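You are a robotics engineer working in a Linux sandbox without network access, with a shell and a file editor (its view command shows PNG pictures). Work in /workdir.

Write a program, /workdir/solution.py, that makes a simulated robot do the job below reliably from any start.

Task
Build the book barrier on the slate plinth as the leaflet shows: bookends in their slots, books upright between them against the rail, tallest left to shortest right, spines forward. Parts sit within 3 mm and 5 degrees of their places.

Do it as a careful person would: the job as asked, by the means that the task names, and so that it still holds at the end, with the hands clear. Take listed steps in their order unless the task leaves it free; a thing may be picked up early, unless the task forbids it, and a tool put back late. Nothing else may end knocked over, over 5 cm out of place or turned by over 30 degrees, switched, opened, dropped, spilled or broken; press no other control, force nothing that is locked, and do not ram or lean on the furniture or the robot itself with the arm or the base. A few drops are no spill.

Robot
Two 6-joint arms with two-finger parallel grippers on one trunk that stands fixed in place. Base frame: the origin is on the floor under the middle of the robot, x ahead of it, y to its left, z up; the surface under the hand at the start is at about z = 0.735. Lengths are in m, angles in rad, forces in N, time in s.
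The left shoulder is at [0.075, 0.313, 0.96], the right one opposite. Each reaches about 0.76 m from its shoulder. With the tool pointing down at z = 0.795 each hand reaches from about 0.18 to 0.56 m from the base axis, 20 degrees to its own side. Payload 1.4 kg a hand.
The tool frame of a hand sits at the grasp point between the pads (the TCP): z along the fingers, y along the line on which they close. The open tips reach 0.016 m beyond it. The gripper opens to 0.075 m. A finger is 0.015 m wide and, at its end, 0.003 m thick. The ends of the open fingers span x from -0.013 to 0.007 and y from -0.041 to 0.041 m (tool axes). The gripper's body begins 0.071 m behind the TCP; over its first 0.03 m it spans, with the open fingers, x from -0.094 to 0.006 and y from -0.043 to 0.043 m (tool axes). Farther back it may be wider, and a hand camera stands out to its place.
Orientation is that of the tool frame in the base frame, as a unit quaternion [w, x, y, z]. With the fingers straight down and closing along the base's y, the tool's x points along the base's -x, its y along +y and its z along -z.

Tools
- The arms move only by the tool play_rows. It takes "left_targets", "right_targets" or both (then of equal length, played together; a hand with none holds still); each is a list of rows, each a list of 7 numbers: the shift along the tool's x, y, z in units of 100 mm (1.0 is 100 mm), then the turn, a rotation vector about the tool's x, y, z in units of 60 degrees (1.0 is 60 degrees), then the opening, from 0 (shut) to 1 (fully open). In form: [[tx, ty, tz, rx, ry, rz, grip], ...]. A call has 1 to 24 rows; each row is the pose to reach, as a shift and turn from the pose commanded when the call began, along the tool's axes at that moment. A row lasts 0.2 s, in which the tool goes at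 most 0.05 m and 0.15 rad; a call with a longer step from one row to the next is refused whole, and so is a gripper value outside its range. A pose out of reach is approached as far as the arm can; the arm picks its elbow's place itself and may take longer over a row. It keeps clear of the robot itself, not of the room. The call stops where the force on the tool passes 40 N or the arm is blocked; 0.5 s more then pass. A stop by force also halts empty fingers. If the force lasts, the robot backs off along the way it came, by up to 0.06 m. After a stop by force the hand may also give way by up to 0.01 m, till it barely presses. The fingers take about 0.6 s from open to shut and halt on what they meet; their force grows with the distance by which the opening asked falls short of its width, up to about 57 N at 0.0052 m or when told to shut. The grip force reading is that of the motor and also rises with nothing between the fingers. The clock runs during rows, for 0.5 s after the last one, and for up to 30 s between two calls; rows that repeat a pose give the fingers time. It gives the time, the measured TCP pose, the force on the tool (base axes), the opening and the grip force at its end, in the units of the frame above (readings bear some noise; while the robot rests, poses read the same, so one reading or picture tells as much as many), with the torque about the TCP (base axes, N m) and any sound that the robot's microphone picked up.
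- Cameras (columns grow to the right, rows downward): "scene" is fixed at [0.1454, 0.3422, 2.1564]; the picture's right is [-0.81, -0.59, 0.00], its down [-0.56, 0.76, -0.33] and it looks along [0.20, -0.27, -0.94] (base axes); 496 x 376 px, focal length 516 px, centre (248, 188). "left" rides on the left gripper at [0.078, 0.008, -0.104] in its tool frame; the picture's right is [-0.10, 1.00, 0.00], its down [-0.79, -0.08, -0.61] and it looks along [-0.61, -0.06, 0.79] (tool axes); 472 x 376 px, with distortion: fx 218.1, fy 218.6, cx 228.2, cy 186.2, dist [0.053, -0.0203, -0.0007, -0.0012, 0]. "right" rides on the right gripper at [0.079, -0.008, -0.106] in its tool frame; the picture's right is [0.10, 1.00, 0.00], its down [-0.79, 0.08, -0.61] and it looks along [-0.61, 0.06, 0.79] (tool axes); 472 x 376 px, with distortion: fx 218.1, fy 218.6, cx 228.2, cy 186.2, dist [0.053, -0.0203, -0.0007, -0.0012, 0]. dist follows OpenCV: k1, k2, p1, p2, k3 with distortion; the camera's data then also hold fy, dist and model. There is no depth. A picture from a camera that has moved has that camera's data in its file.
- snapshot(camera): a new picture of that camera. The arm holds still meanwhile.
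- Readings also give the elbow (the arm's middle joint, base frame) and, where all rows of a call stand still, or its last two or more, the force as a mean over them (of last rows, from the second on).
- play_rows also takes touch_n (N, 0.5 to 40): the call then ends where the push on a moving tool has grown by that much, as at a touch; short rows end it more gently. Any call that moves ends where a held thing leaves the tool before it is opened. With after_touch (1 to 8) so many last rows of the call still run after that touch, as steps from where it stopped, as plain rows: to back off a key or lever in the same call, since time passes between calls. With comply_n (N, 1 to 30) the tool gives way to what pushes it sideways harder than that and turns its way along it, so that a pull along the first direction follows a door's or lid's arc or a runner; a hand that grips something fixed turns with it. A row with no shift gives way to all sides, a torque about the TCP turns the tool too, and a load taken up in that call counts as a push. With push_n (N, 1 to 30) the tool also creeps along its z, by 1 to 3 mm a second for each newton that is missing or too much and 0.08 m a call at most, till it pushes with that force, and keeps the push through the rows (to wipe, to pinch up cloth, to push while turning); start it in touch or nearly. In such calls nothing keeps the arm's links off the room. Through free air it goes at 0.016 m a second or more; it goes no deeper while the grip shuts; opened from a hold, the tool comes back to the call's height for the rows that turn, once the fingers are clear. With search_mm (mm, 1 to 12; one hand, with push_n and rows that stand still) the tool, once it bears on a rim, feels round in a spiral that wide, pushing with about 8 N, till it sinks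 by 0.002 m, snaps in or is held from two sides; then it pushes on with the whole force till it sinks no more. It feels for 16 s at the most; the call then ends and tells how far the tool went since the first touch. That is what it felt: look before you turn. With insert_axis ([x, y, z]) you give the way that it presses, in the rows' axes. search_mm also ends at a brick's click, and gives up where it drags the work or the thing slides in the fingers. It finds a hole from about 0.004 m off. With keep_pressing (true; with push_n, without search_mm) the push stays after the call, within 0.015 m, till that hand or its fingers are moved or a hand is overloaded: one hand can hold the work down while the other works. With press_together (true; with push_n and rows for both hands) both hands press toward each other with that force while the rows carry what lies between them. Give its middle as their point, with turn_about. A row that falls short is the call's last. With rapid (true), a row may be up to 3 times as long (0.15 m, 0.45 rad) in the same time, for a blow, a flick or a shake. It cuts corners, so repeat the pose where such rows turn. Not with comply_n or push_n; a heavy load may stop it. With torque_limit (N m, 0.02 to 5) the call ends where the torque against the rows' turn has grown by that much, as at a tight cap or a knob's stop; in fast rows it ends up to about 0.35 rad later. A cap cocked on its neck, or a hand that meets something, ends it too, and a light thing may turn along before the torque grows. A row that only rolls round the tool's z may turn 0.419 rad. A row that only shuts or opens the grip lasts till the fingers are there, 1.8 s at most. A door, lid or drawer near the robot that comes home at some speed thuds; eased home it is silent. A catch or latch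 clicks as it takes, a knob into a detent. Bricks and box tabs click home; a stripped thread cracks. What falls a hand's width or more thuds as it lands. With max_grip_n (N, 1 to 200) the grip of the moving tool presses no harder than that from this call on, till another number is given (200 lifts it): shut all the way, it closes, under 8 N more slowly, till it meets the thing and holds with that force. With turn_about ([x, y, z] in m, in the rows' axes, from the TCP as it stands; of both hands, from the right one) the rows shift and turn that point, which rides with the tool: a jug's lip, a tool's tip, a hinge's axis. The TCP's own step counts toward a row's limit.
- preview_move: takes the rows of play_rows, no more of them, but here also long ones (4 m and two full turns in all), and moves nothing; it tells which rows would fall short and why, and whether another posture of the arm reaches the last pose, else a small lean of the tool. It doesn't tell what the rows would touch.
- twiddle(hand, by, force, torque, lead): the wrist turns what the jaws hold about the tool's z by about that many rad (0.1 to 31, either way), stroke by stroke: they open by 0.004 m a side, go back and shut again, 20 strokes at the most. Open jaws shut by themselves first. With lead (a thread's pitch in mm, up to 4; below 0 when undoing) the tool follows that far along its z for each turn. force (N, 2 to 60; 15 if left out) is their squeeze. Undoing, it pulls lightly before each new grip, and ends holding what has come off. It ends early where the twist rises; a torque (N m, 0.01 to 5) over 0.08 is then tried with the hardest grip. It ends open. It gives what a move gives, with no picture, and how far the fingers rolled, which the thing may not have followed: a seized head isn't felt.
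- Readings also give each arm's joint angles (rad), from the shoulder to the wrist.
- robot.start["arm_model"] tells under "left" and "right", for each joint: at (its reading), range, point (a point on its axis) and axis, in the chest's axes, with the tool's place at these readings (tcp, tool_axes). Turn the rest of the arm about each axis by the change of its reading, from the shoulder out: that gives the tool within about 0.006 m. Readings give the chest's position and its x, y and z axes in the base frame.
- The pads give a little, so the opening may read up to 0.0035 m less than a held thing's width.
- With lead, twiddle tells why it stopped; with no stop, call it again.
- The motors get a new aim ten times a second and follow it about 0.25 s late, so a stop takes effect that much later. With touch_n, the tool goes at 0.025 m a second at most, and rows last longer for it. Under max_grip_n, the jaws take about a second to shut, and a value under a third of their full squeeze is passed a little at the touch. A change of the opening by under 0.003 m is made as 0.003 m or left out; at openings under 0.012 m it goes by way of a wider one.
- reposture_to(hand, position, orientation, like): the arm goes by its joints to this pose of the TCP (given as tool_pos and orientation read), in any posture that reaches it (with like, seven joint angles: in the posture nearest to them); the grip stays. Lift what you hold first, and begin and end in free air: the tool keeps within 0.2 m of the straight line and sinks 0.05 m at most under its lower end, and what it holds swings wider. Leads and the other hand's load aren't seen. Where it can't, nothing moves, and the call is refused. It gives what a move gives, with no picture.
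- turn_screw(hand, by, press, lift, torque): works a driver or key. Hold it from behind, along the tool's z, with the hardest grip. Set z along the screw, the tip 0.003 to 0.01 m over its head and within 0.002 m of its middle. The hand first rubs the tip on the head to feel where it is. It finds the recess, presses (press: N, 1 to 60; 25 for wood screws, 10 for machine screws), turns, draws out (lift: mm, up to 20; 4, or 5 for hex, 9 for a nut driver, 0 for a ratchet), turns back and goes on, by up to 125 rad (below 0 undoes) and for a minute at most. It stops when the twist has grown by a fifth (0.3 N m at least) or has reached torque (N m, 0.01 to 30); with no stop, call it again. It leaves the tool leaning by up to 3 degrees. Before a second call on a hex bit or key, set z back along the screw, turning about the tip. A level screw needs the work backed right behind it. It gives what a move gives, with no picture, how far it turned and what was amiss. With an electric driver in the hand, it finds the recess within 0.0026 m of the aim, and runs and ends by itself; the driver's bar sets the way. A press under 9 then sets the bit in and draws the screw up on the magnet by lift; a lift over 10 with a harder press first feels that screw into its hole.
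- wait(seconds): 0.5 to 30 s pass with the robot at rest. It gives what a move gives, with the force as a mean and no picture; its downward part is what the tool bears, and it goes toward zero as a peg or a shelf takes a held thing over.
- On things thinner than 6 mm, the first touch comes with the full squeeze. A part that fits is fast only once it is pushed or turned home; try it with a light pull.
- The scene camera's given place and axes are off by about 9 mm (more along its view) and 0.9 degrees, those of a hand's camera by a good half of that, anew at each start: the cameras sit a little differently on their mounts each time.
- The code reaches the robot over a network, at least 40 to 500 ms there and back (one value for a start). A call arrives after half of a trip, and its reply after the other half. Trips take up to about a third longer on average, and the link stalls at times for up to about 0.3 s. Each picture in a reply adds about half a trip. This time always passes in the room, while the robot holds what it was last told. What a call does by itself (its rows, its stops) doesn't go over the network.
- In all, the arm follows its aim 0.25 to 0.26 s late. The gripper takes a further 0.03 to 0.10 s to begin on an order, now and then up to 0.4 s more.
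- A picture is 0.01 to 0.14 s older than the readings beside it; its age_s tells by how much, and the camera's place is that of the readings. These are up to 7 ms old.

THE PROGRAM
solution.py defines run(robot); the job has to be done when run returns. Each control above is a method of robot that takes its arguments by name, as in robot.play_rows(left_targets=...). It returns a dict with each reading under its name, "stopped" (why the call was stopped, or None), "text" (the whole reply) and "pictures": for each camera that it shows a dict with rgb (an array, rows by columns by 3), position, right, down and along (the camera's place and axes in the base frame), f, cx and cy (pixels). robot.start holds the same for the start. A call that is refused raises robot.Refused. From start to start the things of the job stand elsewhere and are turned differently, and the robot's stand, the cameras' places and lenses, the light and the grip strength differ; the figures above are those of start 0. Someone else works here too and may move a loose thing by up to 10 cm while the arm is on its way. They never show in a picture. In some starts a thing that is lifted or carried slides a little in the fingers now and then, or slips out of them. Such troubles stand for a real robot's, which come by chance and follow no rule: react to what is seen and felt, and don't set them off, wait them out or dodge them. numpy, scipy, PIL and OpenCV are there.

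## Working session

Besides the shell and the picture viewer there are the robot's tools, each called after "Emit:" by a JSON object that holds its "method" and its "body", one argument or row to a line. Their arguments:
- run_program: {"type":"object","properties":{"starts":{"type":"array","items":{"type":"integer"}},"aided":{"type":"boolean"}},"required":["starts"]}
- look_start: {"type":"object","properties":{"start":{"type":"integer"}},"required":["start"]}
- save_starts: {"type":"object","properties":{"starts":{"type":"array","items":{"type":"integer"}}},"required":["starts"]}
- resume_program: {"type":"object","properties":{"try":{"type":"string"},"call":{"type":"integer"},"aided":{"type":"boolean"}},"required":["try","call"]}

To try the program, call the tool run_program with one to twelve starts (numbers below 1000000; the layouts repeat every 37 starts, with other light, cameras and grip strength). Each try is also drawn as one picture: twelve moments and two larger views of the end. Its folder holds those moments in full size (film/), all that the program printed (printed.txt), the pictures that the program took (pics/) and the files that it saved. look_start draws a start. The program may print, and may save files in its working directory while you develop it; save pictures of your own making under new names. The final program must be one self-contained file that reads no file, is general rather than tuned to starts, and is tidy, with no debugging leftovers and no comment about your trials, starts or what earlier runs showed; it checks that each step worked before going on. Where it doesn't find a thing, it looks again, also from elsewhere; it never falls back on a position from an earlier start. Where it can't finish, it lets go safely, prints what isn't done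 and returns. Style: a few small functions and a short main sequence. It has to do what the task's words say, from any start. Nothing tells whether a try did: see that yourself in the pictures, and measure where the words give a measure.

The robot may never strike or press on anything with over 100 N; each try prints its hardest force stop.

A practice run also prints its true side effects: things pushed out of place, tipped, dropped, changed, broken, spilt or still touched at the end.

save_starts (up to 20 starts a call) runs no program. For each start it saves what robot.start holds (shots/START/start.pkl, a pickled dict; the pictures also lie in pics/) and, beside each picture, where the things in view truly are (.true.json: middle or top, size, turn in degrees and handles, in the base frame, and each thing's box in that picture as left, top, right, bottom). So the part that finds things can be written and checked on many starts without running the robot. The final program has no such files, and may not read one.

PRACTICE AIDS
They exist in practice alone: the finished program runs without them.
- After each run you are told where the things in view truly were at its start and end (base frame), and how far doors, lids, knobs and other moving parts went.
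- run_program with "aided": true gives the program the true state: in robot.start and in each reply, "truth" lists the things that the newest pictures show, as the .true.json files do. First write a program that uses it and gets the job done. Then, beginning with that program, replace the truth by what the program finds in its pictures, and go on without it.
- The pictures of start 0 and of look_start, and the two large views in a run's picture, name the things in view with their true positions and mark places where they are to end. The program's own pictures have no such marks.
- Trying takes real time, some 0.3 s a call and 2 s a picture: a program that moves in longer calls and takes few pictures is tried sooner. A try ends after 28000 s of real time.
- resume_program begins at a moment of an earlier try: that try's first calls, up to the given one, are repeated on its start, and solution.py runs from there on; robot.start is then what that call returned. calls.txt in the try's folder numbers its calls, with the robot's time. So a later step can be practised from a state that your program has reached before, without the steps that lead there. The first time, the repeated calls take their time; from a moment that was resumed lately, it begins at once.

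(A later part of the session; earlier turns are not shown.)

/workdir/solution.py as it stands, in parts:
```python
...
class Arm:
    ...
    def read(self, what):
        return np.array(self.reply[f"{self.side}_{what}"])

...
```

Emit:
{"method": "run_program", "body": {
  "starts": [2001,2004,2007,2010,2013,2016,2020,2024,2025,2027,2030,2033]
}}

```text
start 2001: the program ran to its end; ended at 777 s after 515 calls; force stops 0; side effects: none; picture: runs/053_start2001/film.png
truly, at the start (base frame, m): granite bookend middle [0.6, 0.334, 0.826], turned -90.0 degrees; granite bookend middle [0.6, -0.206, 0.826], turned -90.0 degrees; black pocket book middle [0.437, -0.199, 0.837], turned -90.0 degrees; white pocket book middle [0.437, 0.388, 0.833], turned -90.0 degrees; green pocket book middle [0.437, -0.321, 0.829], turned -90.0 degrees; yellow pocket book middle [0.437, 0.266, 0.825], turned -90.0 degrees; blue pocket book middle [0.425, 0.449, 0.821], turned -90.0 degrees; pink pocket book middle [0.425, -0.26, 0.817], turned -90.0 degrees; brown pocket book middle [0.425, 0.327, 0.813], turned -90.0 degrees; orange pocket book middle [0.425, -0.138, 0.809], turned -90.0 degrees
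truly, at the end (base frame, m): granite bookend middle [0.425, 0.183, 0.837], turned -90.0 degrees; granite bookend middle [0.425, -0.055, 0.837], turned -90.0 degrees; black pocket book middle [0.428, 0.159, 0.861], turned -90.0 degrees; white pocket book middle [0.428, 0.127, 0.857], turned -90.0 degrees; green pocket book middle [0.428, 0.1, 0.853], turned -90.0 degrees; yellow pocket book middle [0.428, 0.074, 0.849], turned -90.0 degrees; blue pocket book middle [0.428, 0.046, 0.845], turned -90.0 degrees; pink pocket book middle [0.428, 0.02, 0.841], turned -90.0 degrees; brown pocket book middle [0.428, -0.006, 0.837], turned -90.0 degrees; orange pocket book middle [0.428, -0.033, 0.833], turned -90.0 degrees; slate plinth middle [0.43, 0.064, 0.77], turned -90.0 degrees
truly, parts that move: brown shipping box left bottom flap turns from 90 (shut) to 0 (open) degrees: 0 at the start, 0 to 0 on the way, 0 at the end; brown shipping box front bottom flap turns from 90 (shut) to 0 (open) degrees: 0 at the start, 0 to 0 on the way, 0 at the end
Starting over with the yellow: stopped in row 6 (left hand): the held thing left the tool; the commanded pose is now the measured one.
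The barrier stands; all parts are in place.

start 2004: the program ran to its end; ended at 1099 s after 574 calls; force stops 0; side effects: none; picture: runs/053_start2004/film.png
truly, at the start (base frame, m): granite bookend middle [0.6, 0.334, 0.826], turned -90.0 degrees; granite bookend middle [0.6, -0.206, 0.826], turned -90.0 degrees; black pocket book middle [0.437, -0.199, 0.837], turned -90.0 degrees; white pocket book middle [0.437, 0.388, 0.833], turned -90.0 degrees; green pocket book middle [0.437, -0.321, 0.829], turned -90.0 degrees; yellow pocket book middle [0.437, 0.266, 0.825], turned -90.0 degrees; blue pocket book middle [0.425, 0.449, 0.821], turned -90.0 degrees; pink pocket book middle [0.425, -0.26, 0.817], turned -90.0 degrees; brown pocket book middle [0.425, 0.327, 0.813], turned -90.0 degrees; orange pocket book middle [0.425, -0.138, 0.809], turned -90.0 degrees; brown shipping box back bottom flap middle [0.361, -0.241, 0.612], turned to 0.0 degrees (shut 90.0, open 0.0)
truly, at the end (base frame, m): granite bookend middle [0.425, 0.184, 0.837], turned -90.0 degrees; granite bookend middle [0.425, -0.055, 0.837], turned -90.0 degrees; black pocket book middle [0.428, 0.158, 0.861], turned -90.0 degrees; white pocket book middle [0.428, 0.128, 0.857], turned -90.0 degrees; green pocket book middle [0.428, 0.101, 0.853], turned -90.0 degrees; yellow pocket book middle [0.428, 0.074, 0.849], turned -90.0 degrees; blue pocket book middle [0.428, 0.047, 0.845], turned -90.0 degrees; pink pocket book middle [0.428, 0.021, 0.841], turned -90.0 degrees; brown pocket book middle [0.428, -0.006, 0.837], turned -90.0 degrees; orange pocket book middle [0.428, -0.032, 0.833], turned -90.0 degrees; slate plinth middle [0.43, 0.064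, 0.77], turned -90.0 degrees; brown shipping box back bottom flap middle [0.361, -0.241, 0.612], turned to 0.0 degrees (shut 90.0, open 0.0)
truly, parts that move: brown shipping box back bottom flap turns from 90 (shut) to 0 (open) degrees: 0 at the start, 0 to 0 on the way, 0 at the end; brown shipping box left bottom flap turns from 90 (shut) to 0 (open) degrees: 0 at the start, 0 to 0 on the way, 0 at the end; brown shipping box front bottom flap turns from 90 (shut) to 0 (open) degrees: 0 at the start, 0 to 0 on the way, 0 at the end
The barrier stands; all parts are in place.

start 2007: the program ran to its end; ended at 938 s after 623 calls; force stops 0; side effects: none; picture: runs/053_start2007/film.png
truly, at the start (base frame, m): granite bookend middle [0.65, 0.284, 0.826], turned -90.0 degrees; granite bookend middle [0.65, -0.256, 0.826], turned -90.0 degrees; black pocket book middle [0.487, -0.249, 0.837], turned -90.0 degrees; white pocket book middle [0.487, 0.338, 0.833], turned -90.0 degrees; green pocket book middle [0.487, -0.371, 0.829], turned -90.0 degrees; yellow pocket book middle [0.487, 0.216, 0.825], turned -90.0 degrees; blue pocket book middle [0.475, 0.399, 0.821], turned -90.0 degrees; pink pocket book middle [0.475, -0.31, 0.817], turned -90.0 degrees; brown pocket book middle [0.475, 0.277, 0.813], turned -90.0 degrees; orange pocket book middle [0.475, -0.188, 0.809], turned -90.0 degrees; brown shipping box back bottom flap middle [0.411, -0.291, 0.612], turned to 0.0 degrees (shut 90.0, open 0.0)
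truly, at the end (base frame, m): granite bookend middle [0.475, 0.133, 0.837], turned -90.0 degrees; granite bookend middle [0.475, -0.105, 0.837], turned -91.0 degrees; black pocket book middle [0.478, 0.108, 0.861], turned -90.0 degrees; white pocket book middle [0.478, 0.079, 0.857], turned -90.0 degrees; green pocket book middle [0.478, 0.051, 0.853], turned -90.0 degrees; yellow pocket book middle [0.478, 0.024, 0.849], turned -90.0 degrees; blue pocket book middle [0.478, -0.003, 0.845], turned -90.0 degrees; pink pocket book middle [0.478, -0.029, 0.841], turned -90.0 degrees; brown pocket book middle [0.478, -0.055, 0.837], turned -90.0 degrees; orange pocket book middle [0.478, -0.082, 0.833], turned -90.0 degrees
truly, parts that move: brown shipping box back bottom flap turns from 90 (shut) to 0 (open) degrees: 0 at the start, 0 to 0 on the way, 0 at the end; brown shipping box left bottom flap turns from 90 (shut) to 0 (open) degrees: 0 at the start, 0 to 0 on the way, 0 at the end; brown shipping box front bottom flap turns from 90 (shut) to 0 (open) degrees: 0 at the start, 0 to 0 on the way, 0 at the end
Starting over with the orange: the orange has slipped in the fingers.
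Starting over with the orange: the orange has slipped in the fingers.
The barrier stands; all parts are in place.

start 2010: the program ran to its end; ended at 907 s after 594 calls; force stops 0; side effects: none; picture: runs/053_start2010/film.png
truly, at the start (base frame, m): granite bookend middle [0.6, 0.334, 0.826], turned -90.0 degrees; granite bookend middle [0.6, -0.206, 0.826], turned -90.0 degrees; black pocket book middle [0.437, -0.199, 0.837], turned -90.0 degrees; white pocket book middle [0.437, 0.388, 0.833], turned -90.0 degrees; green pocket book middle [0.437, -0.321, 0.829], turned -90.0 degrees; yellow pocket book middle [0.437, 0.266, 0.825], turned -90.0 degrees; blue pocket book middle [0.425, 0.449, 0.821], turned -90.0 degrees; pink pocket book middle [0.425, -0.26, 0.817], turned -90.0 degrees; brown pocket book middle [0.425, 0.327, 0.813], turned -90.0 degrees; orange pocket book middle [0.425, -0.138, 0.809], turned -90.0 degrees
truly, at the end (base frame, m): granite bookend middle [0.425, 0.183, 0.837], turned -90.0 degrees; granite bookend middle [0.425, -0.056, 0.837], turned -90.0 degrees; black pocket book middle [0.428, 0.159, 0.861], turned -90.0 degrees; white pocket book middle [0.428, 0.13, 0.857], turned -90.0 degrees; green pocket book middle [0.428, 0.1, 0.853], turned -90.0 degrees; yellow pocket book middle [0.428, 0.074, 0.849], turned -90.0 degrees; blue pocket book middle [0.428, 0.047, 0.845], turned -90.0 degrees; pink pocket book middle [0.428, 0.02, 0.841], turned -90.0 degrees; brown pocket book middle [0.428, -0.006, 0.837], turned -90.0 degrees; orange pocket book middle [0.428, -0.032, 0.833], turned -90.0 degrees; slate plinth middle [0.43, 0.064, 0.77], turned -90.0 degrees
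truly, parts that move: brown shipping box left bottom flap turns from 90 (shut) to 0 (open) degrees: 0 at the start, 0 to 0 on the way, 0 at the end; brown shipping box front bottom flap turns from 90 (shut) to 0 (open) degrees: 0 at the start, 0 to 0 on the way, 0 at the end
The barrier stands; all parts are in place.

start 2013: the program ran to its end; ended at 873 s after 540 calls; force stops 0; side effects: none; picture: runs/053_start2013/film.png
truly, at the start (base frame, m): granite bookend middle [0.6, 0.334, 0.826], turned -90.0 degrees; granite bookend middle [0.6, -0.206, 0.826], turned -90.0 degrees; black pocket book middle [0.437, -0.199, 0.837], turned -90.0 degrees; white pocket book middle [0.437, 0.388, 0.833], turned -90.0 degrees; green pocket book middle [0.437, -0.321, 0.829], turned -90.0 degrees; yellow pocket book middle [0.437, 0.266, 0.825], turned -90.0 degrees; blue pocket book middle [0.425, 0.449, 0.821], turned -90.0 degrees; pink pocket book middle [0.425, -0.26, 0.817], turned -90.0 degrees; brown pocket book middle [0.425, 0.327, 0.813], turned -90.0 degrees; orange pocket book middle [0.425, -0.138, 0.809], turned -90.0 degrees; brown shipping box back bottom flap middle [0.361, -0.241, 0.612], turned to 0.0 degrees (shut 90.0, open 0.0)
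truly, at the end (base frame, m): granite bookend middle [0.425, 0.184, 0.837], turned -90.0 degrees; granite bookend middle [0.425, -0.055, 0.837], turned -90.0 degrees; black pocket book middle [0.428, 0.157, 0.861], turned -90.0 degrees; white pocket book middle [0.428, 0.129, 0.857], turned -90.0 degrees; green pocket book middle [0.428, 0.1, 0.853], turned -90.0 degrees; yellow pocket book middle [0.428, 0.073, 0.849], turned -90.0 degrees; blue pocket book middle [0.428, 0.046, 0.845], turned -90.0 degrees; pink pocket book middle [0.428, 0.02, 0.841], turned -90.0 degrees; brown pocket book middle [0.428, -0.006, 0.837], turned -90.0 degrees; orange pocket book middle [0.428, -0.033, 0.833], turned -90.0 degrees; slate plinth middle [0.43, 0.064, 0.77], turned -90.0 degrees; brown shipping box back bottom flap middle [0.361, -0.241, 0.612], turned to 0.0 degrees (shut 90.0, open 0.0)
truly, parts that move: brown shipping box back bottom flap turns from 90 (shut) to 0 (open) degrees: 0 at the start, 0 to 0 on the way, 0 at the end; brown shipping box left bottom flap turns from 90 (shut) to 0 (open) degrees: 0 at the start, 0 to 0 on the way, 0 at the end; brown shipping box front bottom flap turns from 90 (shut) to 0 (open) degrees: 0 at the start, 0 to 0 on the way, 0 at the end
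Starting over with the left bookend: the left bookend has slipped in the fingers.
Starting over with the green: stopped in row 12 (right hand): the held thing left the tool; the commanded pose is now the measured one.
The barrier stands; all parts are in place.

start 2016: the program ran to its end; ended at 766 s after 504 calls; force stops 0; side effects: none; picture: runs/053_start2016/film.png
truly, at the start (base frame, m): granite bookend middle [0.6, 0.334, 0.826], turned -90.0 degrees; granite bookend middle [0.6, -0.206, 0.826], turned -90.0 degrees; black pocket book middle [0.437, -0.199, 0.837], turned -90.0 degrees; white pocket book middle [0.437, 0.388, 0.833], turned -90.0 degrees; green pocket book middle [0.437, -0.321, 0.829], turned -90.0 degrees; yellow pocket book middle [0.437, 0.266, 0.825], turned -90.0 degrees; blue pocket book middle [0.425, 0.449, 0.821], turned -90.0 degrees; pink pocket book middle [0.425, -0.26, 0.817], turned -90.0 degrees; brown pocket book middle [0.425, 0.327, 0.813], turned -90.0 degrees; orange pocket book middle [0.425, -0.138, 0.809], turned -90.0 degrees
truly, at the end (base frame, m): granite bookend middle [0.425, 0.184, 0.837], turned -90.0 degrees; granite bookend middle [0.425, -0.055, 0.837], turned -90.0 degrees; black pocket book middle [0.428, 0.158, 0.861], turned -90.0 degrees; white pocket book middle [0.428, 0.128, 0.857], turned -90.0 degrees; green pocket book middle [0.428, 0.101, 0.853], turned -90.0 degrees; yellow pocket book middle [0.428, 0.074, 0.849], turned -90.0 degrees; blue pocket book middle [0.428, 0.047, 0.845], turned -90.0 degrees; pink pocket book middle [0.428, 0.021, 0.841], turned -90.0 degrees; brown pocket book middle [0.428, -0.007, 0.837], turned -90.0 degrees;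 orange pocket book middle [0.428, -0.033, 0.833], turned -90.0 degrees; slate plinth middle [0.43, 0.064, 0.77], turned -90.0 degrees
truly, parts that move: brown shipping box left bottom flap turns from 90 (shut) to 0 (open) degrees: 0 at the start, 0 to 0 on the way, 0 at the end; brown shipping box front bottom flap turns from 90 (shut) to 0 (open) degrees: 0 at the start, 0 to 0 on the way, 0 at the end
The barrier stands; all parts are in place.

start 2020: the program ran to its end; ended at 873 s after 467 calls; force stops 0; side effects: none; picture: runs/053_start2020/film.png
truly, at the start (base frame, m): granite bookend middle [0.65, 0.334, 0.826], turned -90.0 degrees; granite bookend middle [0.65, -0.206, 0.826], turned -90.0 degrees; black pocket book middle [0.487, -0.199, 0.837], turned -90.0 degrees; white pocket book middle [0.487, 0.388, 0.833], turned -90.0 degrees; green pocket book middle [0.487, -0.321, 0.829], turned -90.0 degrees; yellow pocket book middle [0.487, 0.266, 0.825], turned -90.0 degrees; blue pocket book middle [0.475, 0.449, 0.821], turned -90.0 degrees; pink pocket book middle [0.475, -0.26, 0.817], turned -90.0 degrees; brown pocket book middle [0.475, 0.327, 0.813], turned -90.0 degrees; orange pocket book middle [0.475, -0.138, 0.809], turned -90.0 degrees; brown shipping box back bottom flap middle [0.411, -0.241, 0.612], turned to 0.0 degrees (shut 90.0, open 0.0)
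truly, at the end (base frame, m): granite bookend middle [0.475, 0.183, 0.837], turned -90.0 degrees; granite bookend middle [0.475, -0.055, 0.837], turned -90.0 degrees; black pocket book middle [0.478, 0.158, 0.861], turned -90.0 degrees; white pocket book middle [0.478, 0.128, 0.857], turned -90.0 degrees; green pocket book middle [0.478, 0.101, 0.853], turned -90.0 degrees; yellow pocket book middle [0.478, 0.073, 0.849], turned -90.0 degrees; blue pocket book middle [0.478, 0.047, 0.845], turned -90.0 degrees; pink pocket book middle [0.478, 0.021, 0.841], turned -90.0 degrees; brown pocket book middle [0.478, -0.005, 0.837], turned -90.0 degrees; orange pocket book middle [0.478, -0.033, 0.833], turned -90.0 degrees; slate plinth middle [0.48, 0.064, 0.77], turned -90.0 degrees; brown shipping box back bottom flap middle [0.411, -0.241, 0.612], turned to 0.0 degrees (shut 90.0, open 0.0)
truly, parts that move: brown shipping box back bottom flap turns from 90 (shut) to 0 (open) degrees: 0 at the start, 0 to 0 on the way, 0 at the end; brown shipping box left bottom flap turns from 90 (shut) to 0 (open) degrees: 0 at the start, 0 to 0 on the way, 0 at the end; brown shipping box front bottom flap turns from 90 (shut) to 0 (open) degrees: 0 at the start, 0 to 0 on the way, 0 at the end
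The barrier stands; all parts are in place.

start 2024: the program ran to its end; ended at 891 s after 621 calls; force stops 0; side effects: none; picture: runs/053_start2024/film.png
truly, at the start (base frame, m): granite bookend middle [0.65, 0.284, 0.826], turned -90.0 degrees; granite bookend middle [0.65, -0.256, 0.826], turned -90.0 degrees; black pocket book middle [0.487, -0.249, 0.837], turned -90.0 degrees; white pocket book middle [0.487, 0.338, 0.833], turned -90.0 degrees; green pocket book middle [0.487, -0.371, 0.829], turned -90.0 degrees; yellow pocket book middle [0.487, 0.216, 0.825], turned -90.0 degrees; blue pocket book middle [0.475, 0.399, 0.821], turned -90.0 degrees; pink pocket book middle [0.475, -0.31, 0.817], turned -90.0 degrees; brown pocket book middle [0.475, 0.277, 0.813], turned -90.0 degrees; orange pocket book middle [0.475, -0.188, 0.809], turned -90.0 degrees; brown shipping box back bottom flap middle [0.411, -0.291, 0.612], turned to 0.0 degrees (shut 90.0, open 0.0)
truly, at the end (base frame, m): granite bookend middle [0.475, 0.133, 0.837], turned -90.0 degrees; granite bookend middle [0.475, -0.105, 0.837], turned -90.0 degrees; black pocket book middle [0.478, 0.109, 0.861], turned -90.0 degrees; white pocket book middle [0.478, 0.08, 0.857], turned -90.0 degrees; green pocket book middle [0.478, 0.052, 0.853], turned -90.0 degrees; yellow pocket book middle [0.478, 0.025, 0.849], turned -90.0 degrees; blue pocket book middle [0.478, -0.004, 0.845], turned -90.0 degrees; pink pocket book middle [0.478, -0.029, 0.841], turned -90.0 degrees; brown pocket book middle [0.478, -0.055, 0.837], turned -90.0 degrees; orange pocket book middle [0.478, -0.083, 0.833], turned -90.0 degrees
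truly, parts that move: brown shipping box back bottom flap turns from 90 (shut) to 0 (open) degrees: 0 at the start, 0 to 0 on the way, 0 at the end; brown shipping box left bottom flap turns from 90 (shut) to 0 (open) degrees: 0 at the start, 0 to 0 on the way, 0 at the end; brown shipping box front bottom flap turns from 90 (shut) to 0 (open) degrees: 0 at the start, 0 to 0 on the way, 0 at the end
The barrier stands; all parts are in place.

start 2025: the program ran to its end; ended at 1254 s after 645 calls; force stops 0; side effects: none; picture: runs/053_start2025/film.png
truly, at the start (base frame, m): granite bookend middle [0.65, 0.334, 0.826], turned -90.0 degrees; granite bookend middle [0.65, -0.206, 0.826], turned -90.0 degrees; black pocket book middle [0.487, -0.199, 0.837], turned -90.0 degrees; white pocket book middle [0.487, 0.388, 0.833], turned -90.0 degrees; green pocket book middle [0.487, -0.321, 0.829], turned -90.0 degrees; yellow pocket book middle [0.487, 0.266, 0.825], turned -90.0 degrees; blue pocket book middle [0.475, 0.449, 0.821], turned -90.0 degrees; pink pocket book middle [0.475, -0.26, 0.817], turned -90.0 degrees; brown pocket book middle [0.475, 0.327, 0.813], turned -90.0 degrees; orange pocket book middle [0.475, -0.138, 0.809], turned -90.0 degrees; brown shipping box back bottom flap middle [0.411, -0.241, 0.612], turned to 0.0 degrees (shut 90.0, open 0.0)
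truly, at the end (base frame, m): granite bookend middle [0.475, 0.184, 0.837], turned -90.0 degrees; granite bookend middle [0.475, -0.055, 0.837], turned -90.0 degrees; black pocket book middle [0.478, 0.157, 0.861], turned -90.0 degrees; white pocket book middle [0.478, 0.129, 0.857], turned -90.0 degrees; green pocket book middle [0.478, 0.102, 0.853], turned -90.0 degrees; yellow pocket book middle [0.478, 0.073, 0.849], turned -90.0 degrees; blue pocket book middle [0.478, 0.047, 0.845], turned -90.0 degrees; pink pocket book middle [0.478, 0.02, 0.841], turned -90.0 degrees; brown pocket book middle [0.478, -0.006, 0.837], turned -90.0 degrees; orange pocket book middle [0.478, -0.033, 0.833], turned -90.0 degrees; slate plinth middle [0.48, 0.064, 0.77], turned -90.0 degrees
truly, parts that move: brown shipping box back bottom flap turns from 90 (shut) to 0 (open) degrees: 0 at the start, 0 to 0 on the way, 0 at the end; brown shipping box left bottom flap turns from 90 (shut) to 0 (open) degrees: 0 at the start, 0 to 0 on the way, 0 at the end; brown shipping box front bottom flap turns from 90 (shut) to 0 (open) degrees: 0 at the start, 0 to 0 on the way, 0 at the end
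Starting over with the left bookend: the left arm finds no free way.
The barrier stands; all parts are in place.

start 2027: the program ran to its end; ended at 1092 s after 567 calls; force stops 0; side effects: none; picture: runs/053_start2027/film.png
truly, at the start (base frame, m): granite bookend middle [0.6, 0.284, 0.826], turned -90.0 degrees; granite bookend middle [0.6, -0.256, 0.826], turned -90.0 degrees; black pocket book middle [0.437, -0.249, 0.837], turned -90.0 degrees; white pocket book middle [0.437, 0.338, 0.833], turned -90.0 degrees; green pocket book middle [0.437, -0.371, 0.829], turned -90.0 degrees; yellow pocket book middle [0.437, 0.216, 0.825], turned -90.0 degrees; blue pocket book middle [0.425, 0.399, 0.821], turned -90.0 degrees; pink pocket book middle [0.425, -0.31, 0.817], turned -90.0 degrees; brown pocket book middle [0.425, 0.277, 0.813], turned -90.0 degrees; orange pocket book middle [0.425, -0.188, 0.809], turned -90.0 degrees; brown shipping box back bottom flap middle [0.361, -0.291, 0.612], turned to 0.0 degrees (shut 90.0, open 0.0)
truly, at the end (base frame, m): granite bookend middle [0.425, 0.133, 0.837], turned -90.0 degrees; granite bookend middle [0.425, -0.106, 0.837], turned -90.0 degrees; black pocket book middle [0.428, 0.108, 0.861], turned -90.0 degrees; white pocket book middle [0.428, 0.079, 0.857], turned -90.0 degrees; green pocket book middle [0.428, 0.052, 0.853], turned -90.0 degrees; yellow pocket book middle [0.428, 0.024, 0.849], turned -90.0 degrees; blue pocket book middle [0.428, -0.003, 0.845], turned -90.0 degrees; pink pocket book middle [0.428, -0.029, 0.841], turned -90.0 degrees; brown pocket book middle [0.428, -0.055, 0.837], turned -90.0 degrees; orange pocket book middle [0.428,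 -0.083, 0.833], turned -90.0 degrees; brown shipping box back bottom flap middle [0.361, -0.291, 0.612], turned to 0.0 degrees (shut 90.0, open 0.0)
truly, parts that move: brown shipping box back bottom flap turns from 90 (shut) to 0 (open) degrees: 0 at the start, 0 to 0 on the way, 0 at the end; brown shipping box left bottom flap turns from 90 (shut) to 0 (open) degrees: 0 at the start, 0 to 0 on the way, 0 at the end
The barrier stands; all parts are in place.

start 2030: the program ran to its end; ended at 848 s after 545 calls; force stops 0; side effects: none; picture: runs/053_start2030/film.png
truly, at the start (base frame, m): granite bookend middle [0.65, 0.334, 0.826], turned -90.0 degrees; granite bookend middle [0.65, -0.206, 0.826], turned -90.0 degrees; black pocket book middle [0.487, -0.199, 0.837], turned -90.0 degrees; white pocket book middle [0.487, 0.388, 0.833], turned -90.0 degrees; green pocket book middle [0.487, -0.321, 0.829], turned -90.0 degrees; yellow pocket book middle [0.487, 0.266, 0.825], turned -90.0 degrees; blue pocket book middle [0.475, 0.449, 0.821], turned -90.0 degrees; pink pocket book middle [0.475, -0.26, 0.817], turned -90.0 degrees; brown pocket book middle [0.475, 0.327, 0.813], turned -90.0 degrees; orange pocket book middle [0.475, -0.138, 0.809], turned -90.0 degrees; brown shipping box back bottom flap middle [0.411, -0.241, 0.612], turned to 0.0 degrees (shut 90.0, open 0.0); label feeder middle [0.508, 0.41, 0.646], turned 0.0 degrees
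truly, at the end (base frame, m): granite bookend middle [0.475, 0.183, 0.837], turned -90.0 degrees; granite bookend middle [0.475, -0.055, 0.837], turned -90.0 degrees; black pocket book middle [0.478, 0.158, 0.861], turned -90.0 degrees; white pocket book middle [0.478, 0.129, 0.857], turned -90.0 degrees; green pocket book middle [0.478, 0.102, 0.853], turned -90.0 degrees; yellow pocket book middle [0.478, 0.073, 0.849], turned -90.0 degrees; blue pocket book middle [0.478, 0.046, 0.845], turned -90.0 degrees; pink pocket book middle [0.478, 0.019, 0.841], turned -90.0 degrees; brown pocket book middle [0.478, -0.006, 0.837], turned -90.0 degrees; orange pocket book middle [0.478, -0.033, 0.833], turned -90.0 degrees; label feeder middle [0.508, 0.41, 0.646], turned 0.0 degrees; slate plinth middle [0.48, 0.064, 0.77], turned -90.0 degrees
truly, parts that move: brown shipping box back bottom flap turns from 90 (shut) to 0 (open) degrees: 0 at the start, 0 to 0 on the way, 0 at the end; brown shipping box left bottom flap turns from 90 (shut) to 0 (open) degrees: 0 at the start, 0 to 0 on the way, 0 at the end; brown shipping box front bottom flap turns from 90 (shut) to 0 (open) degrees: 0 at the start, 0 to 0 on the way, 0 at the end
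The barrier stands; all parts are in place.

start 2033: the program ran to its end; ended at 802 s after 508 calls; force stops 0; side effects: none; picture: runs/053_start2033/film.png
truly, at the start (base frame, m): granite bookend middle [0.6, 0.334, 0.826], turned -90.0 degrees; granite bookend middle [0.6, -0.206, 0.826], turned -90.0 degrees; black pocket book middle [0.437, -0.199, 0.837], turned -90.0 degrees; white pocket book middle [0.437, 0.388, 0.833], turned -90.0 degrees; green pocket book middle [0.437, -0.321, 0.829], turned -90.0 degrees; yellow pocket book middle [0.437, 0.266, 0.825], turned -90.0 degrees; blue pocket book middle [0.425, 0.449, 0.821], turned -90.0 degrees; pink pocket book middle [0.425, -0.26, 0.817], turned -90.0 degrees; brown pocket book middle [0.425, 0.327, 0.813], turned -90.0 degrees; orange pocket book middle [0.425, -0.138, 0.809], turned -90.0 degrees; brown shipping box back bottom flap middle [0.361, -0.241, 0.612], turned to 0.0 degrees (shut 90.0, open 0.0)
truly, at the end (base frame, m): granite bookend middle [0.426, 0.183, 0.837], turned -90.0 degrees; granite bookend middle [0.425, -0.056, 0.837], turned -90.0 degrees; black pocket book middle [0.428, 0.157, 0.861], turned -90.0 degrees; white pocket book middle [0.428, 0.129, 0.857], turned -90.0 degrees; green pocket book middle [0.428, 0.101, 0.853], turned -90.0 degrees; yellow pocket book middle [0.428, 0.075, 0.849], turned -90.0 degrees; blue pocket book middle [0.428, 0.047, 0.845], turned -90.0 degrees; pink pocket book middle [0.428, 0.02, 0.841], turned -90.0 degrees; brown pocket book middle [0.428, -0.005, 0.837], turned -90.0 degrees; orange pocket book middle [0.428, -0.033, 0.833], turned -90.0 degrees; slate plinth middle [0.43, 0.064, 0.77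], turned -90.0 degrees
truly, parts that move: brown shipping box back bottom flap turns from 90 (shut) to 0 (open) degrees: 0 at the start, 0 to 0 on the way, 0 at the end; brown shipping box left bottom flap turns from 90 (shut) to 0 (open) degrees: 0 at the start, 0 to 0 on the way, 0 at the end; brown shipping box front bottom flap turns from 90 (shut) to 0 (open) degrees: 0 at the start, 0 to 0 on the way, 0 at the end
The barrier stands; all parts are in place.
```

```bash
cd /workdir && cmp solution.py dev/solution_053.py && echo same && wc -l solution.py && python3 -c "import ast;ast.parse(open('solution.py').read());print('parses')" && grep -nE "open\(|pickle|truth|imwrite|np\.save|np\.load" solution.py | head
```

```text
same
1176 solution.py
parses
```

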